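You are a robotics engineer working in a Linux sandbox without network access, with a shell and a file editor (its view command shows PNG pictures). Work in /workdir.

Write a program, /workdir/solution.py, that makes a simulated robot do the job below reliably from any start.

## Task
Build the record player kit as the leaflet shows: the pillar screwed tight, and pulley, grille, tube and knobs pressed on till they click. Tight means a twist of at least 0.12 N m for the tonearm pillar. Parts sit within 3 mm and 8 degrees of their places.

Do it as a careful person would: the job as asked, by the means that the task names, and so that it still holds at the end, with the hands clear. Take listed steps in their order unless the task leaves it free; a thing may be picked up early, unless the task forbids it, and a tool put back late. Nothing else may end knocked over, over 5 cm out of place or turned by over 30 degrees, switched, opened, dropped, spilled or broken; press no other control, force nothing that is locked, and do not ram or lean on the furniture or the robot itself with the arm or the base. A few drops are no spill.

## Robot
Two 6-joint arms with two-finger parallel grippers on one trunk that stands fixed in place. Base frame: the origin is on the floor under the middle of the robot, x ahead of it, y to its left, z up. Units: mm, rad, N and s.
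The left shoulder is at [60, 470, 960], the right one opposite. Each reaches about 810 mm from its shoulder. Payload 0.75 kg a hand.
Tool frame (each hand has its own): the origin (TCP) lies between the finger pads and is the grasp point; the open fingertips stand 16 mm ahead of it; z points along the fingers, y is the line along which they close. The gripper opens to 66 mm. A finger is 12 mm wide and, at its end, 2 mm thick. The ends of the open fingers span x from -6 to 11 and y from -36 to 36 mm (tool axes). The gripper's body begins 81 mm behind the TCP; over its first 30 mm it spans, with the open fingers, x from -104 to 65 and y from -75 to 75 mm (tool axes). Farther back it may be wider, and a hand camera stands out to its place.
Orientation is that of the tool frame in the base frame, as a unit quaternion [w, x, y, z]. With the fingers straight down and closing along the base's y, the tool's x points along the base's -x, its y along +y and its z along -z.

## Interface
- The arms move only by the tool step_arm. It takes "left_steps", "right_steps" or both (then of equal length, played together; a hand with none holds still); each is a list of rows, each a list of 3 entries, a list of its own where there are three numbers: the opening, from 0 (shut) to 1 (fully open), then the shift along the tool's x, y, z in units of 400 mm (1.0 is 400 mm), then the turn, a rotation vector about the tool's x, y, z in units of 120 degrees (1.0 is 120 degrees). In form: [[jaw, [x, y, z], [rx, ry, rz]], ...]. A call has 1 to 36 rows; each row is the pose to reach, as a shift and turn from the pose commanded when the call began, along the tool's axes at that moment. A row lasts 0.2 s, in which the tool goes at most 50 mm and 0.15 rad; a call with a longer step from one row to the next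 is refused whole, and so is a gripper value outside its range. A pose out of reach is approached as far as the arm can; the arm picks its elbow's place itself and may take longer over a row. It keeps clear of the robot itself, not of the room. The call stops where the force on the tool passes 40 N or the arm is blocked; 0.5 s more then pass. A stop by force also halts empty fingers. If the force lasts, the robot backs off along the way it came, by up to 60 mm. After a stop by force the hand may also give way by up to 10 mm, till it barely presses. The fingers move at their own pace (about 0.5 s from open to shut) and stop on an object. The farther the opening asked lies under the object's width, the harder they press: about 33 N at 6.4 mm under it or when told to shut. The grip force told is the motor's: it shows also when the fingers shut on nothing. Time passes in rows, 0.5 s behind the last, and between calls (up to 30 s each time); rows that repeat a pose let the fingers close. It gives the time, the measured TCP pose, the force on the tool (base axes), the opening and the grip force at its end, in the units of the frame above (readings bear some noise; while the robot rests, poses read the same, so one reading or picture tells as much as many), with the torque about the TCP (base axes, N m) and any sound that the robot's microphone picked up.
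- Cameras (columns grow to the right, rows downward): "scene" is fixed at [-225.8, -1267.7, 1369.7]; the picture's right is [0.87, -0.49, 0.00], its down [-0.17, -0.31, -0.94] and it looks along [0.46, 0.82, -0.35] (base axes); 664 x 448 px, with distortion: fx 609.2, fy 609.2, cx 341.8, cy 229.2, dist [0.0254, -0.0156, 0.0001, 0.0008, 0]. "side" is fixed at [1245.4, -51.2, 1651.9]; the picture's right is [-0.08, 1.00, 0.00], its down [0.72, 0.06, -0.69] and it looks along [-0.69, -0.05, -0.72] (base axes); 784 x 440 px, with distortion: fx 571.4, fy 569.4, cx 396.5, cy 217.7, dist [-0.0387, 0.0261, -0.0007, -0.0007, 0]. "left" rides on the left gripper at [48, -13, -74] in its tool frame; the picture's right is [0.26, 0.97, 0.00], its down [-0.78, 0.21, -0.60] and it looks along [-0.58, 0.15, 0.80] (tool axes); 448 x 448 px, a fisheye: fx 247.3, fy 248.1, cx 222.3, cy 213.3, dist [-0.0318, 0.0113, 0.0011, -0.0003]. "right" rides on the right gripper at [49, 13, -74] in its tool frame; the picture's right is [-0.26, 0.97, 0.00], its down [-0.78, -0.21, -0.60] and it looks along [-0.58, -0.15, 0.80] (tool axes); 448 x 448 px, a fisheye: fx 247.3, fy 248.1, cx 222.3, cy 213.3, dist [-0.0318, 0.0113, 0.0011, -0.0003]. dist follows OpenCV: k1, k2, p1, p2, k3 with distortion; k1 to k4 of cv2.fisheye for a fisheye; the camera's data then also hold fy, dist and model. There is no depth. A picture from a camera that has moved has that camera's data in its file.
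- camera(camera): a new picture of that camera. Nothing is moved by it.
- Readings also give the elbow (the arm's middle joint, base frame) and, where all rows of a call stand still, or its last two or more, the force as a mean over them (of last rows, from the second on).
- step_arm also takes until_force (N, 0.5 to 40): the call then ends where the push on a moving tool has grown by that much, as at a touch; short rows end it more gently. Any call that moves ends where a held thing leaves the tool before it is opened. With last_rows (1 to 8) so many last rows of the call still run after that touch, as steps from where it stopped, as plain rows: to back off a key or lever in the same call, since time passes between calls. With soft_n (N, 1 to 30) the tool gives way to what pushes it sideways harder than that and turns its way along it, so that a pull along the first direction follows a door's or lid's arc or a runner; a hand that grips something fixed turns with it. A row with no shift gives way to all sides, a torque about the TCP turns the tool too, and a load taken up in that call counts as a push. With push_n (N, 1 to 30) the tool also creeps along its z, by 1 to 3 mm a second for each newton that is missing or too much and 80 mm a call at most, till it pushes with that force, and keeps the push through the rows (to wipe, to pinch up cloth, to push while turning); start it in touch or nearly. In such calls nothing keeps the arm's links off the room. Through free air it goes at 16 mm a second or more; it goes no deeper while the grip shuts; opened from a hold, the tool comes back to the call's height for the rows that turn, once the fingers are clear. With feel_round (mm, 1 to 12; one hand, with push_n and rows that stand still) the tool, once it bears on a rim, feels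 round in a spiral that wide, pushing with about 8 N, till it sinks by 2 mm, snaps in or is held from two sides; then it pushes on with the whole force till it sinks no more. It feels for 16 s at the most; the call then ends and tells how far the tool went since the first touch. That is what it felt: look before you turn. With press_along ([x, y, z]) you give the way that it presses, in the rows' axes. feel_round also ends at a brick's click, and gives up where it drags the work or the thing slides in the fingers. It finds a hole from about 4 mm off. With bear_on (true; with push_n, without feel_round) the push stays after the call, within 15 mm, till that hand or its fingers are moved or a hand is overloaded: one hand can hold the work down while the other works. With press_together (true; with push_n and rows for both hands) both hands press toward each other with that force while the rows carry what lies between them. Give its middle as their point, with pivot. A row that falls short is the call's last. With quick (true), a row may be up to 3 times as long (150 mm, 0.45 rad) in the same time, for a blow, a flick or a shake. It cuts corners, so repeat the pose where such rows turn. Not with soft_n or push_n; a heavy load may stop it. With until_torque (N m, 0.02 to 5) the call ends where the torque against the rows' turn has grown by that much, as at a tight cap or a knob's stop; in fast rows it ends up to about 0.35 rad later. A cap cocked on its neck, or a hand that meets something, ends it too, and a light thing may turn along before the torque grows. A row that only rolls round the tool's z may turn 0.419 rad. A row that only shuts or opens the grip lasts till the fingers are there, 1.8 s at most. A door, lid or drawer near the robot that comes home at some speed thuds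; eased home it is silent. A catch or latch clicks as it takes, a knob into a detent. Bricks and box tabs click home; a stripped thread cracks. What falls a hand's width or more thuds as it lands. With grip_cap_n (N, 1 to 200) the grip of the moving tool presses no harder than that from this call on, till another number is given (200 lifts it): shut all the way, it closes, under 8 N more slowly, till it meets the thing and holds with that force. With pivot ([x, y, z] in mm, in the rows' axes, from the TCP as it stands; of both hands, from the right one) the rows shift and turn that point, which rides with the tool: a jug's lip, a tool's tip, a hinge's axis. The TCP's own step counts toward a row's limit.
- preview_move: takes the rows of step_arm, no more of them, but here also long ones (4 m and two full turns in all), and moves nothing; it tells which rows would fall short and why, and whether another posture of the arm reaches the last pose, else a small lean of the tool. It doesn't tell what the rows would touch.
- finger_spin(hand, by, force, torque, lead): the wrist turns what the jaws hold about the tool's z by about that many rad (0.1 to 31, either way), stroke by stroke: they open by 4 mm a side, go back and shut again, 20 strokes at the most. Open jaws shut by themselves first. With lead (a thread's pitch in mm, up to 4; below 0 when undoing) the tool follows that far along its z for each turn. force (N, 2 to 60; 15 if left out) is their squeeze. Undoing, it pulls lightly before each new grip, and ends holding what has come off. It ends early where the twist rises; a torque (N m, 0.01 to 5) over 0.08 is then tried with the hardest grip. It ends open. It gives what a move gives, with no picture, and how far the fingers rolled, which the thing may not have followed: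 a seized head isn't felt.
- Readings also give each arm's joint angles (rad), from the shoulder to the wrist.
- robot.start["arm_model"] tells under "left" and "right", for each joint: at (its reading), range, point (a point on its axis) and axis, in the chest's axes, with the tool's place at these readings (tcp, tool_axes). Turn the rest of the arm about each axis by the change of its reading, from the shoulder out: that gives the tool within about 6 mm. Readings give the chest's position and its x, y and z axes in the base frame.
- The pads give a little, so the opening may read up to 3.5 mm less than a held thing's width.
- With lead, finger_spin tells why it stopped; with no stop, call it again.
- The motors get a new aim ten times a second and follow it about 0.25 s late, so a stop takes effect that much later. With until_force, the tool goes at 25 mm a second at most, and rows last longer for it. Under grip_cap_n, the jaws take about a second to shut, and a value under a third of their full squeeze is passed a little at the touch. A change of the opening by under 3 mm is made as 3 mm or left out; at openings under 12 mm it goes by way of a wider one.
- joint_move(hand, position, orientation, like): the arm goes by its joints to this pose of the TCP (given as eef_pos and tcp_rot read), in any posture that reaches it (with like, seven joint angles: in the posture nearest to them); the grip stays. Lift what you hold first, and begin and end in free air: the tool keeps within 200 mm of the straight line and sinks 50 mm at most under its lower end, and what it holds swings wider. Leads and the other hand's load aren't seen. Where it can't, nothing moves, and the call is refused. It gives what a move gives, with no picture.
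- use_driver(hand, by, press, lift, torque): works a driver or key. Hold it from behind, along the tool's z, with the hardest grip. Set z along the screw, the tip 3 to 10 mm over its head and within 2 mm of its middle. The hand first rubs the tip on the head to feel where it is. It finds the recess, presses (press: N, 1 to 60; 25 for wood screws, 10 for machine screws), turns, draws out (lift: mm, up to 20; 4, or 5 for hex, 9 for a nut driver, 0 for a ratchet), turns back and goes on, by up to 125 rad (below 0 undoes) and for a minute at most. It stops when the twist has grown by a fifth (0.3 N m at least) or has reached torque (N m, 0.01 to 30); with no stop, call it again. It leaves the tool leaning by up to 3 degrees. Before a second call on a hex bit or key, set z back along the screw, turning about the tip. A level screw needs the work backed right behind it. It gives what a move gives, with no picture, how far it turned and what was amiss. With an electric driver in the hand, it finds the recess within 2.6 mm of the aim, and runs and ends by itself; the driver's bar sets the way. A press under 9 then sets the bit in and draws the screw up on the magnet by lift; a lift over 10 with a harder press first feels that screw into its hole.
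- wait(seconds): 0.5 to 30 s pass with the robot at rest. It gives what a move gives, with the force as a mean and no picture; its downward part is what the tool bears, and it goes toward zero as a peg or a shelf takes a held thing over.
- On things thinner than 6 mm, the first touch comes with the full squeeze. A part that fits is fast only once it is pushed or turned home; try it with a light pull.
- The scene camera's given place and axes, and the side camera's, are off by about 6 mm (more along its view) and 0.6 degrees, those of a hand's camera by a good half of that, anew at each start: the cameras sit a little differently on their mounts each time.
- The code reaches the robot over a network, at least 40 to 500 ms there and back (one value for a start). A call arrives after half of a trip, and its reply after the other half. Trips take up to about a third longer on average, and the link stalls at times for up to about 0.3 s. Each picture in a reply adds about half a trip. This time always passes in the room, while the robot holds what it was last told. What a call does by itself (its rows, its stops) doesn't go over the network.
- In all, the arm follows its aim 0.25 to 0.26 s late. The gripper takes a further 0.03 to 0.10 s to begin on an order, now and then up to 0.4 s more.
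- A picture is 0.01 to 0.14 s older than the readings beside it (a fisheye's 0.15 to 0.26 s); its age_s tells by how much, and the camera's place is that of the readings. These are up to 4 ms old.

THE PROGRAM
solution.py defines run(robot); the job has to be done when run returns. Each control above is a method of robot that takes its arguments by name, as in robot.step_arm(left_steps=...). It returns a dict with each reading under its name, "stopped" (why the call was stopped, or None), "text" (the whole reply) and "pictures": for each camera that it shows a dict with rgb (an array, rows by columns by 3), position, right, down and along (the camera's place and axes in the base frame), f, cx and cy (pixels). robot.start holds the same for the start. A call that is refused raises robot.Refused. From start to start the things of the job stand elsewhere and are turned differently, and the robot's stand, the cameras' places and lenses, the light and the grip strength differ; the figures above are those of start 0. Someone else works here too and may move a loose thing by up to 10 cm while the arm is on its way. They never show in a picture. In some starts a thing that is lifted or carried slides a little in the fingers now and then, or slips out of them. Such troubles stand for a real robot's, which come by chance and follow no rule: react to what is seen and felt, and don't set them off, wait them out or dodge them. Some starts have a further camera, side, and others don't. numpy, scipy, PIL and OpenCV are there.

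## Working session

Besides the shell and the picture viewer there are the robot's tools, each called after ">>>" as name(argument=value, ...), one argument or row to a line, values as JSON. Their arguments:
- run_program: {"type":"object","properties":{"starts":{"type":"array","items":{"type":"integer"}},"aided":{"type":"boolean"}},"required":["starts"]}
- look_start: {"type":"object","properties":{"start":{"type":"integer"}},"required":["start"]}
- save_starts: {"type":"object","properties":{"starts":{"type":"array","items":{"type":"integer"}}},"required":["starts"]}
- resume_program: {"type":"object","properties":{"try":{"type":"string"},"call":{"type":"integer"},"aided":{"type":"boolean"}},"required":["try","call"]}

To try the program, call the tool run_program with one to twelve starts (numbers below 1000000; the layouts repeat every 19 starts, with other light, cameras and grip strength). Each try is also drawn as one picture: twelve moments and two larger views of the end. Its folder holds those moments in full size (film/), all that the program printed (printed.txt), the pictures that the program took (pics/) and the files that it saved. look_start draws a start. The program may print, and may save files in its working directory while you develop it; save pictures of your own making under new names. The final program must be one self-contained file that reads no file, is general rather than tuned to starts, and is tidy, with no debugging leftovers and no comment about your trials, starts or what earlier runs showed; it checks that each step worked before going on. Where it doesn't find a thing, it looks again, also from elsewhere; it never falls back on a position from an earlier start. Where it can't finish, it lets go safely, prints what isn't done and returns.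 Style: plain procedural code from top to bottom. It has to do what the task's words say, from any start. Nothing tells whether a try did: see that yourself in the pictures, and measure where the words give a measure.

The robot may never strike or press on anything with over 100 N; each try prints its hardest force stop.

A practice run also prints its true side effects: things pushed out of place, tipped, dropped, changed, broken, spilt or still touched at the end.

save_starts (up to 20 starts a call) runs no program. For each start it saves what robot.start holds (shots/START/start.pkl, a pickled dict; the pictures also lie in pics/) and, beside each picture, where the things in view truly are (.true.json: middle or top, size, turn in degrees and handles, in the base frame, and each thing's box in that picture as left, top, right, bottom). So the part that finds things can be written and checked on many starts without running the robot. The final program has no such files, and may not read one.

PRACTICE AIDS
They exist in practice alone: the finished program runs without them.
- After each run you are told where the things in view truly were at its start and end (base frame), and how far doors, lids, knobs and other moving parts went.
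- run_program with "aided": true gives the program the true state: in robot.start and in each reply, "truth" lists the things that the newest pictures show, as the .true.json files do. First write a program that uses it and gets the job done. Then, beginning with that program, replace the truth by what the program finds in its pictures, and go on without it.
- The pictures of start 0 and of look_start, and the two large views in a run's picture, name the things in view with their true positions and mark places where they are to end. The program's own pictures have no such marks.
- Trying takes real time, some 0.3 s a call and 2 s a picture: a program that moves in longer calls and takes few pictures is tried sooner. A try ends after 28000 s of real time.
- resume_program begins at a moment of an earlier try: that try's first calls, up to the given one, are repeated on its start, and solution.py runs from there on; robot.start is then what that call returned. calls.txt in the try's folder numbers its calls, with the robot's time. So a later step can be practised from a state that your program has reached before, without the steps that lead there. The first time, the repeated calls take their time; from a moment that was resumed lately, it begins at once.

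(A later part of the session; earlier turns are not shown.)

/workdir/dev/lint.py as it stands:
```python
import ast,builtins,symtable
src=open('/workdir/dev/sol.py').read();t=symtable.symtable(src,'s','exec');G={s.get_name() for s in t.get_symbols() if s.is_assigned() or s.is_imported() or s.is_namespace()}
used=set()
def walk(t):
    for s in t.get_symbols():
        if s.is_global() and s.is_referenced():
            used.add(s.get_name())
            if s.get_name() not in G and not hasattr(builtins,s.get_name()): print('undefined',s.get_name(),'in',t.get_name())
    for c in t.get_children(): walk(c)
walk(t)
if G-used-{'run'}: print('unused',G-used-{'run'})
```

>>> run_program(
  starts=[20900,20901,20902,20905,20910,20911,20915],
)

```text
start 20900: the program ran to its end; ended at 2651 s after 1759 calls; force stops 0; side effects: none; picture: runs/059_start20900/film.png
truly, at the start (base frame, mm): player plinth middle [550.0, 70.0, 772.0], turned -90.0 degrees; brass bearing bush middle [514.0, 237.0, 752.0], turned -27.0 degrees; small motor middle [444.0, 231.0, 755.0], turned -3.0 degrees; rubber idler wheel middle [511.0, -314.0, 751.0], turned -91.0 degrees; drive hub middle [447.0, 339.0, 770.0], turned 48.0 degrees; turntable platter middle [600.0, 380.0, 765.0], turned 0.0 degrees; singles adapter middle [440.0, -333.0, 751.0], turned -90.0 degrees; forked arm rest middle [590.0, -210.0, 782.0], turned -90.0 degrees; tonearm middle [547.0, -145.0, 764.0], turned -90.0 degrees; counterweight middle [519.0, -92.0, 749.0], turned -11.0 degrees; pickup cartridge middle [569.0, -262.0, 758.0], turned -180.0 degrees; small speaker middle [724.0, -314.0, 755.0], turned 152.0 degrees; motor pulley middle [623.0, -220.0, 753.0], turned 31.0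 degrees; tonearm pillar middle [690.0, -222.0, 757.0], turned 114.0 degrees; speaker grille middle [590.0, -333.0, 753.0], turned -90.0 degrees; amplifier tube middle [681.0, -156.0, 756.0], turned 51.0 degrees
truly, at the end (base frame, mm): player plinth middle [292.0, 39.0, 772.0], turned -90.0 degrees; brass bearing bush middle [292.0, 94.0, 777.0], turned 167.0 degrees; small motor middle [256.0, 144.0, 781.0], turned -70.0 degrees; rubber idler wheel middle [275.0, 131.0, 798.0], turned -119.0 degrees; drive hub middle [292.0, 94.0, 800.0], turned -79.0 degrees; turntable platter middle [292.0, 94.0, 812.0], turned -151.0 degrees; singles adapter middle [292.0, 94.0, 822.0], turned -102.0 degrees; forked arm rest middle [263.0, -16.0, 802.0], turned -91.0 degrees; tonearm middle [300.0, -16.0, 832.0], turned -91.0 degrees; counterweight middle [380.0, -17.0, 832.0], turned 89.0 degrees; pickup cartridge middle [217.0, -15.0, 833.0], turned 88.0 degrees; small speaker middle [363.0, -74.0, 778.0], turned -71.0 degrees; motor pulley middle [256.0, 144.0, 797.0], turned 88.0 degrees; tonearm pillar middle [353.0, -17.0, 804.0], turned -39.0 degrees; speaker grille middle [363.0, -74.0, 788.0], turned 13.0 degrees; amplifier tube middle [296.0, -73.0, 804.0], turned -46.0 degrees
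Setback: the motor is not where it was
Setback: the pulley is not where it was
Setback: the counterweight is not where it was
Setback: the cartridge is not where it was
The record player is built.

start 20901: the program ran to its end; ended at 2726 s after 1793 calls; force stops 0; side effects: none; picture: runs/059_start20901/film.png
truly, at the start (base frame, mm): player plinth middle [551.0, -15.0, 772.0], turned -90.0 degrees; brass bearing bush middle [410.0, 390.0, 759.0], turned -152.0 degrees; small motor middle [556.0, 434.0, 755.0], turned -178.0 degrees; rubber idler wheel middle [515.0, -433.0, 751.0], turned -90.0 degrees; drive hub middle [398.0, 285.0, 765.0], turned 103.0 degrees; turntable platter middle [600.0, 280.0, 765.0], turned 0.0 degrees; singles adapter middle [504.0, -321.0, 753.0], turned 2.0 degrees; forked arm rest middle [590.0, -310.0, 782.0], turned -90.0 degrees; tonearm middle [547.0, -245.0, 764.0], turned -90.0 degrees; counterweight middle [628.0, -355.0, 758.0], turned -59.0 degrees; pickup cartridge middle [632.0, -304.0, 758.0], turned -6.0 degrees; small speaker middle [718.0, -394.0, 751.0], turned 104.0 degrees; motor pulley middle [716.0, -342.0, 747.0], turned 20.0 degrees; tonearm pillar middle [537.0, -372.0, 757.0], turned -173.0 degrees; speaker grille middle [590.0, -433.0, 753.0], turned -90.0 degrees; amplifier tube middle [720.0, -253.0, 750.0], turned 2.0 degrees
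truly, at the end (base frame, mm): player plinth middle [285.0, -39.0, 772.0], turned -90.0 degrees; brass bearing bush middle [284.0, 16.0, 777.0], turned 169.0 degrees; small motor middle [249.0, 66.0, 781.0], turned -113.0 degrees; rubber idler wheel middle [267.0, 52.0, 798.0], turned 13.0 degrees; drive hub middle [285.0, 16.0, 800.0], turned 90.0 degrees; turntable platter middle [285.0, 15.0, 812.0], turned 31.0 degrees; singles adapter middle [285.0, 15.0, 822.0], turned 169.0 degrees; forked arm rest middle [257.0, -94.0, 802.0], turned -90.0 degrees; tonearm middle [294.0, -94.0, 832.0], turned -90.0 degrees; counterweight middle [375.0, -94.0, 832.0], turned 90.0 degrees; pickup cartridge middle [211.0, -93.0, 833.0], turned 92.0 degrees; small speaker middle [358.0, -151.0, 778.0], turned -85.0 degrees; motor pulley middle [249.0, 66.0, 797.0], turned 131.0 degrees; tonearm pillar middle [347.0, -94.0, 804.0], turned -130.0 degrees; speaker grille middle [357.0, -151.0, 788.0], turned 29.0 degrees; amplifier tube middle [290.0, -151.0, 804.0], turned 52.0 degrees
Setback: the adapter has turned in the fingers
The record player is built.

start 20902: the program ran to its end; ended at 2521 s after 1685 calls; force stops 0; side effects: none; picture: runs/059_start20902/film.png
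truly, at the start (base frame, mm): player plinth middle [546.0, 12.0, 772.0], turned 3.0 degrees; brass bearing bush middle [477.0, 347.0, 759.0], turned -25.0 degrees; small motor middle [476.0, 216.0, 766.0], turned 113.0 degrees; rubber idler wheel middle [515.0, -433.0, 751.0], turned -90.0 degrees; drive hub middle [489.0, 291.0, 770.0], turned -36.0 degrees; turntable platter middle [611.0, 276.0, 765.0], turned 1.0 degrees; singles adapter middle [440.0, -433.0, 751.0], turned -90.0 degrees; forked arm rest middle [590.0, -310.0, 782.0], turned -90.0 degrees; tonearm middle [547.0, -245.0, 764.0], turned -90.0 degrees; counterweight middle [678.0, -169.0, 752.0], turned 128.0 degrees; pickup cartridge middle [540.0, -376.0, 758.0], turned -85.0 degrees; small speaker middle [724.0, -432.0, 751.0], turned -73.0 degrees; motor pulley middle [680.0, -227.0, 753.0], turned 7.0 degrees; tonearm pillar middle [556.0, -158.0, 751.0], turned -72.0 degrees; speaker grille middle [590.0, -433.0, 753.0], turned -90.0 degrees; amplifier tube middle [628.0, -367.0, 757.0], turned -37.0 degrees
truly, at the end (base frame, mm): player plinth middle [352.0, -84.0, 772.0], turned -3.0 degrees; brass bearing bush middle [297.0, -82.0, 777.0], turned -51.0 degrees; small motor middle [245.0, -115.0, 781.0], turned 102.0 degrees; rubber idler wheel middle [259.0, -97.0, 798.0], turned -103.0 degrees; drive hub middle [297.0, -82.0, 800.0], turned -74.0 degrees; turntable platter middle [297.0, -82.0, 812.0], turned 27.0 degrees; singles adapter middle [297.0, -82.0, 822.0], turned -89.0 degrees; forked arm rest middle [405.0, -115.0, 802.0], turned 177.0 degrees; tonearm middle [407.0, -78.0, 832.0], turned -4.0 degrees; counterweight middle [412.0, 2.0, 832.0], turned 176.0 degrees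; pickup cartridge middle [401.0, -162.0, 834.0], turned 176.0 degrees; small speaker middle [468.0, -18.0, 778.0], turned -75.0 degrees; motor pulley middle [245.0, -115.0, 797.0], turned -116.0 degrees; tonearm pillar middle [410.0, -25.0, 804.0], turned 76.0 degrees; speaker grille middle [467.0, -18.0, 788.0], turned -59.0 degrees; amplifier tube middle [464.0, -85.0, 804.0], turned -68.0 degrees
Setback: the plinth is not where it was
The record player is built.

start 20905: the program ran to its end; ended at 3500 s after 2361 calls; force stops 0; side effects: none; picture: runs/059_start20905/film.png
truly, at the start (base frame, mm): player plinth middle [550.0, 70.0, 772.0], turned -90.0 degrees; brass bearing bush middle [460.0, 518.0, 752.0], turned -168.0 degrees; small motor middle [502.0, 236.0, 762.0], turned -7.0 degrees; rubber idler wheel middle [535.0, -300.0, 751.0], turned -173.0 degrees; drive hub middle [470.0, 341.0, 770.0], turned -14.0 degrees; turntable platter middle [600.0, 380.0, 765.0], turned 0.0 degrees; singles adapter middle [410.0, -137.0, 751.0], turned 149.0 degrees; forked arm rest middle [590.0, -210.0, 782.0], turned -90.0 degrees; tonearm middle [547.0, -145.0, 764.0], turned -90.0 degrees; counterweight middle [547.0, -257.0, 758.0], turned -144.0 degrees; pickup cartridge middle [630.0, -226.0, 758.0], turned -53.0 degrees; small speaker middle [665.0, -333.0, 758.0], turned -90.0 degrees; motor pulley middle [719.0, -236.0, 747.0], turned -138.0 degrees; tonearm pillar middle [678.0, -232.0, 757.0], turned 24.0 degrees; speaker grille middle [590.0, -333.0, 753.0], turned -90.0 degrees; amplifier tube middle [682.0, -167.0, 757.0], turned 141.0 degrees
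truly, at the end (base frame, mm): player plinth middle [294.0, 43.0, 772.0], turned -91.0 degrees; brass bearing bush middle [296.0, 99.0, 777.0], turned -133.0 degrees; small motor middle [260.0, 149.0, 781.0], turned -66.0 degrees; rubber idler wheel middle [279.0, 136.0, 798.0], turned 38.0 degrees; drive hub middle [296.0, 98.0, 800.0], turned -80.0 degrees; turntable platter middle [296.0, 98.0, 812.0], turned -153.0 degrees; singles adapter middle [296.0, 99.0, 822.0], turned 153.0 degrees; forked arm rest middle [266.0, -11.0, 802.0], turned -90.0 degrees; tonearm middle [548.0, -147.0, 764.0], turned -90.0 degrees; counterweight middle [549.0, -257.0, 758.0], turned -143.0 degrees; pickup cartridge middle [621.0, -214.0, 755.0], turned -58.0 degrees; small speaker middle [665.0, -335.0, 758.0], turned -90.0 degrees; motor pulley middle [260.0, 149.0, 797.0], turned -42.0 degrees; tonearm pillar middle [256.0, 99.0, 792.0], turned -159.0 degrees; speaker grille middle [590.0, -335.0, 753.0], turned -90.0 degrees; amplifier tube middle [684.0, -168.0, 757.0], turned 58.0 degrees
Setback: the motor is not where it was
Setback: the pulley doesn't go in
Setback: the pillar is not where it was
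Setback: the fingers missed the pillar
Setback: the fingers missed the pillar
Setback: the fingers missed the pillar
Setback: the fingers missed the pillar
Setback: the fingers missed the pillar
Setback: the fingers missed the pillar
Setback: the fingers missed the pillar
Setback: the fingers missed the pillar
Setback: the pillar is not where it was
Setback: the fingers missed the pillar
Not done: pillar, tonearm, counterweight, cartridge, tube, speaker, grille, knob 1, knob 2

start 20910: the program ran to its end; ended at 2182 s after 1644 calls; force stops 0; side effects: none; picture: runs/059_start20910/film.png
truly, at the start (base frame, mm): player plinth middle [463.0, -19.0, 772.0], turned 12.0 degrees; brass bearing bush middle [562.0, 452.0, 753.0], turned 67.0 degrees; small motor middle [481.0, 341.0, 766.0], turned 1.0 degrees; rubber idler wheel middle [515.0, -433.0, 751.0], turned -90.0 degrees; drive hub middle [446.0, 265.0, 777.0], turned 85.0 degrees; turntable platter middle [596.0, 277.0, 765.0], turned 1.0 degrees; singles adapter middle [416.0, -422.0, 751.0], turned 135.0 degrees; forked arm rest middle [590.0, -310.0, 782.0], turned -90.0 degrees; tonearm middle [547.0, -245.0, 764.0], turned -90.0 degrees; counterweight middle [630.0, -350.0, 758.0], turned 64.0 degrees; pickup cartridge middle [536.0, -298.0, 758.0], turned -92.0 degrees; small speaker middle [665.0, -433.0, 758.0], turned -90.0 degrees; motor pulley middle [686.0, -357.0, 753.0], turned -99.0 degrees; tonearm pillar middle [689.0, -168.0, 751.0], turned -127.0 degrees; speaker grille middle [590.0, -433.0, 753.0], turned -90.0 degrees; amplifier tube middle [737.0, -252.0, 751.0], turned -126.0 degrees
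truly, at the end (base frame, mm): player plinth middle [363.0, -42.0, 772.0], turned 13.0 degrees; brass bearing bush middle [310.0, -55.0, 777.0], turned 177.0 degrees; small motor middle [270.0, -101.0, 781.0], turned -54.0 degrees; rubber idler wheel middle [278.0, -80.0, 798.0], turned -71.0 degrees; drive hub middle [310.0, -55.0, 800.0], turned -1.0 degrees; turntable platter middle [310.0, -55.0, 812.0], turned 25.0 degrees; singles adapter middle [310.0, -55.0, 822.0], turned -122.0 degrees; forked arm rest middle [423.0, -56.0, 802.0], turned -168.0 degrees; tonearm middle [414.0, -20.0, 832.0], turned 13.0 degrees; counterweight middle [396.0, 59.0, 832.0], turned 13.0 degrees; pickup cartridge middle [433.0, -101.0, 833.0], turned -168.0 degrees; small speaker middle [456.0, 55.0, 778.0], turned -72.0 degrees; motor pulley middle [270.0, -101.0, 797.0], turned 93.0 degrees; tonearm pillar middle [402.0, 31.0, 804.0], turned 151.0 degrees; speaker grille middle [456.0, 54.0, 788.0], turned -25.0 degrees; amplifier tube middle [471.0, -11.0, 804.0], turned -51.0 degrees
Setback: the tonearm is not held as it should be
The record player is built.

start 20911: the program ran to its end; ended at 2717 s after 1801 calls; force stops 0; side effects: none; picture: runs/059_start20911/film.png
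truly, at the start (base frame, mm): player plinth middle [555.0, 77.0, 772.0], turned -89.0 degrees; brass bearing bush middle [543.0, 499.0, 759.0], turned -2.0 degrees; small motor middle [461.0, 328.0, 766.0], turned 154.0 degrees; rubber idler wheel middle [515.0, -333.0, 751.0], turned -90.0 degrees; drive hub middle [431.0, 392.0, 777.0], turned 104.0 degrees; turntable platter middle [600.0, 380.0, 765.0], turned 0.0 degrees; singles adapter middle [408.0, -304.0, 751.0], turned 46.0 degrees; forked arm rest middle [590.0, -210.0, 782.0], turned -90.0 degrees; tonearm middle [547.0, -145.0, 764.0], turned -90.0 degrees; counterweight middle [693.0, -237.0, 758.0], turned -121.0 degrees; pickup cartridge middle [632.0, -280.0, 758.0], turned 78.0 degrees; small speaker middle [665.0, -333.0, 758.0], turned -90.0 degrees; motor pulley middle [532.0, -278.0, 753.0], turned -165.0 degrees; tonearm pillar middle [679.0, -192.0, 757.0], turned -124.0 degrees; speaker grille middle [590.0, -333.0, 753.0], turned -90.0 degrees; amplifier tube middle [652.0, -90.0, 750.0], turned -48.0 degrees
truly, at the end (base frame, mm): player plinth middle [293.0, 42.0, 772.0], turned -90.0 degrees; brass bearing bush middle [293.0, 97.0, 777.0], turned -71.0 degrees; small motor middle [256.0, 146.0, 781.0], turned 65.0 degrees; rubber idler wheel middle [275.0, 134.0, 798.0], turned 89.0 degrees; drive hub middle [292.0, 97.0, 800.0], turned 60.0 degrees; turntable platter middle [293.0, 97.0, 812.0], turned -148.0 degrees; singles adapter middle [292.0, 98.0, 822.0], turned 34.0 degrees; forked arm rest middle [265.0, -13.0, 802.0], turned -90.0 degrees; tonearm middle [302.0, -13.0, 832.0], turned -90.0 degrees; counterweight middle [382.0, -13.0, 832.0], turned -90.0 degrees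; pickup cartridge middle [219.0, -12.0, 833.0], turned -91.0 degrees; small speaker middle [365.0, -70.0, 778.0], turned -31.0 degrees; motor pulley middle [256.0, 146.0, 797.0], turned 50.0 degrees; tonearm pillar middle [355.0, -13.0, 804.0], turned -67.0 degrees; speaker grille middle [366.0, -70.0, 788.0], turned 15.0 degrees; amplifier tube middle [299.0, -70.0, 804.0], turned 49.0 degrees
Setback: the fingers missed the cartridge
The record player is built.

start 20915: the program ran to its end; ended at 2066 s after 1560 calls; force stops 0; side effects: none; picture: runs/059_start20915/film.png
truly, at the start (base frame, mm): player plinth middle [550.0, 20.0, 772.0], turned -90.0 degrees; brass bearing bush middle [464.0, 404.0, 759.0], turned 47.0 degrees; small motor middle [619.0, 195.0, 755.0], turned -160.0 degrees; rubber idler wheel middle [531.0, -358.0, 751.0], turned 57.0 degrees; drive hub middle [388.0, 340.0, 766.0], turned -106.0 degrees; turntable platter middle [588.0, 340.0, 765.0], turned 1.0 degrees; singles adapter middle [405.0, -378.0, 751.0], turned -24.0 degrees; forked arm rest middle [590.0, -260.0, 782.0], turned -90.0 degrees; tonearm middle [547.0, -195.0, 764.0], turned -90.0 degrees; counterweight middle [629.0, -143.0, 749.0], turned -4.0 degrees; pickup cartridge middle [555.0, -266.0, 758.0], turned 0.0 degrees; small speaker middle [665.0, -383.0, 758.0], turned -90.0 degrees; motor pulley middle [709.0, -227.0, 747.0], turned 117.0 degrees; tonearm pillar middle [632.0, -310.0, 757.0], turned 146.0 degrees; speaker grille middle [590.0, -383.0, 753.0], turned -90.0 degrees; amplifier tube middle [727.0, -321.0, 751.0], turned -66.0 degrees
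truly, at the end (base frame, mm): player plinth middle [299.0, 17.0, 772.0], turned -91.0 degrees; brass bearing bush middle [299.0, 72.0, 777.0], turned 4.0 degrees; small motor middle [264.0, 122.0, 781.0], turned -137.0 degrees; rubber idler wheel middle [282.0, 109.0, 798.0], turned 103.0 degrees; drive hub middle [299.0, 73.0, 800.0], turned 179.0 degrees; turntable platter middle [300.0, 73.0, 812.0], turned 28.0 degrees; singles adapter middle [299.0, 72.0, 822.0], turned 86.0 degrees; forked arm rest middle [270.0, -38.0, 802.0], turned -91.0 degrees; tonearm middle [307.0, -38.0, 832.0], turned -91.0 degrees; counterweight middle [388.0, -39.0, 832.0], turned -91.0 degrees; pickup cartridge middle [224.0, -37.0, 834.0], turned -91.0 degrees; small speaker middle [369.0, -96.0, 778.0], turned 2.0 degrees; motor pulley middle [264.0, 122.0, 797.0], turned -154.0 degrees; tonearm pillar middle [360.0, -39.0, 804.0], turned -72.0 degrees; speaker grille middle [369.0, -96.0, 788.0], turned 31.0 degrees; amplifier tube middle [302.0, -95.0, 804.0], turned 43.0 degrees
Setback: the pulley is not where it was
Setback: the idler is not where it was
The record player is built.
```

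View /workdir/runs/059_start20905/film.png

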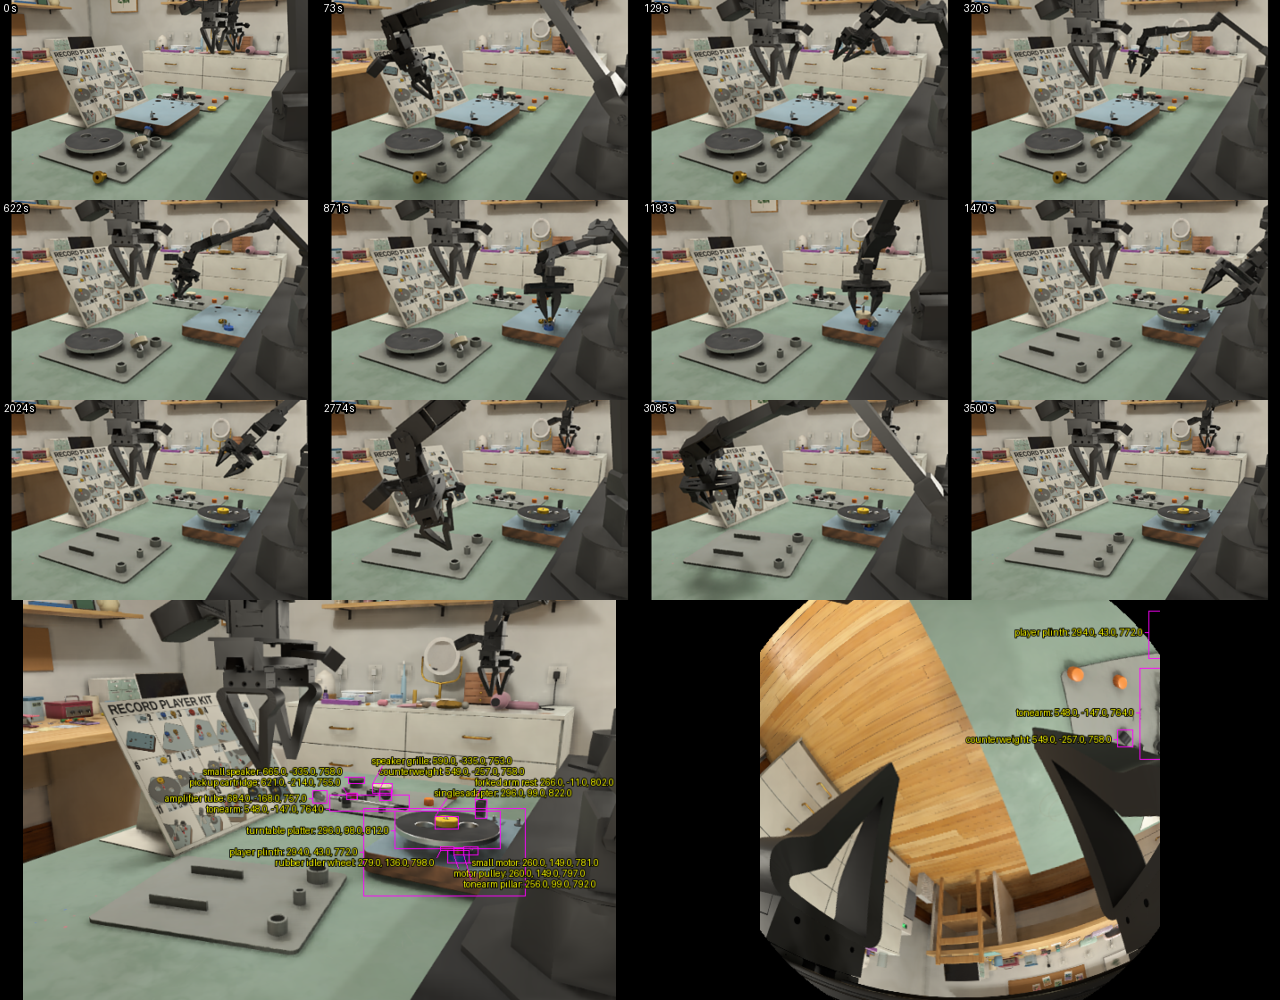

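```bash
cd /workdir; ls runs/059_start20905 runs/059_start20905/film; ls runs/059_start20905/pics | wc -l; cat runs/059_start20905/printed.txt; head -5 runs/059_start20905/calls.txt | cut -c1-400; wc -l src/*; cat build.sh; ls dev
```

```text
runs/059_start20905:
calls.txt
film
film.png
pics
printed.txt
solution.py

runs/059_start20905/film:
00_0s.png
01_73s.png
02_129s.png
03_320s.png
04_622s.png
05_871s.png
06_1193s.png
07_1470s.png
08_2024s.png
09_2774s.png
10_3085s.png
11_3500s.png
1094
Setback: the motor is not where it was
Setback: the pulley doesn't go in
Setback: the pillar is not where it was
Setback: the fingers missed the pillar
Setback: the fingers missed the pillar
Setback: the fingers missed the pillar
Setback: the fingers missed the pillar
Setback: the fingers missed the pillar
Setback: the fingers missed the pillar
Setback: the fingers missed the pillar
Setback: the fingers missed the pillar
Setback: the pillar is not where it was
Setback: the fingers missed the pillar
Not done: pillar, tonearm, counterweight, cartridge, tube, speaker, grille, knob 1, knob 2
1 2.1 s joint_move
2 4.0 s joint_move
3 7.3 s step_arm
4 8.2 s step_arm
5 8.4 s camera
   315 src/10_arm.py
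   139 src/20_shapes.py
   136 src/25_kit.py
   229 src/30_vision.py
    89 src/40_calibration.py
   260 src/45_finding.py
   196 src/50_moving.py
   236 src/60_planning.py
   486 src/70_handling.py
   217 src/90_run.py
  2303 total
#!/bin/bash
# usage: build.sh [dev tail files]
cd /workdir; cat src/*.py "$@" > solution.py; cat src/*.py > dev/sol.py; python3 -m py_compile solution.py
python3 dev/lint.py
__pycache__
a.txt
an1.py
an2.py
b.txt
cal.pkl
cal.py
cal2.py
cal3.py
cam.py
cell0.pkl
cell1.pkl
cell10.pkl
cell11.pkl
cell12.pkl
cell13.pkl
cell14.pkl
cell15.pkl
cell16.pkl
cell17.pkl
cell18.pkl
cell2.pkl
cell3.pkl
cell4.pkl
cell5.pkl
cell6.pkl
cell7.pkl
cell8.pkl
cell9.pkl
count.txt
cr.py
dv.py
ends.pkl
ends.py
ends2.pkl
ends3.pkl
false9.pkl
feel.py
final_053.py
final_058.py
found0.pkl
found1.pkl
found10.pkl
found11.pkl
found12.pkl
found13.pkl
found14.pkl
found15.pkl
found16.pkl
found17.pkl
found18.pkl
found2.pkl
found3.pkl
found4.pkl
found5.pkl
found6.pkl
found7.pkl
found8.pkl
found9.pkl
geo.py
geo2.py
geo3.py
gs.py
hooks.py
index.txt
inst.py
kin.py
lg.sh
lint.py
meas.py
old.py
pdrop
pl.py
pl2.py
pl3.py
pl4.py
plot.py
pre.py
pre_std.py
prep.py
q.py
q2.py
q3.py
raw.py
rp.py
sheet.py
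sheet2.py
show.py
show2.py
sight.pkl
sol.py
src_bak1
sum.py
sv.py
t1.py
t10.py
t11.py
t12.py
t13.py
t14.py
t15.py
t16.py
t17.py
t18.py
t19.py
t2.py
t20.py
t21.py
t22.py
t23.py
t24.py
t25.py
t26.py
t27.py
t28.py
t3.py
t30.py
t31.py
t32.py
t33.py
t34.py
t35.py
t36.py
t37.py
t38.py
t39.py
t4.py
t40.py
t41.py
t42.py
t42a.txt
t42b.txt
t43.py
t44.py
t5.py
t6.py
t7.py
t8.py
t9.py
tail_a.py
tail_b.py
tail_collect.py
tail_survey.py
top.py
tr.py
until
upto
x.py
y.py
```

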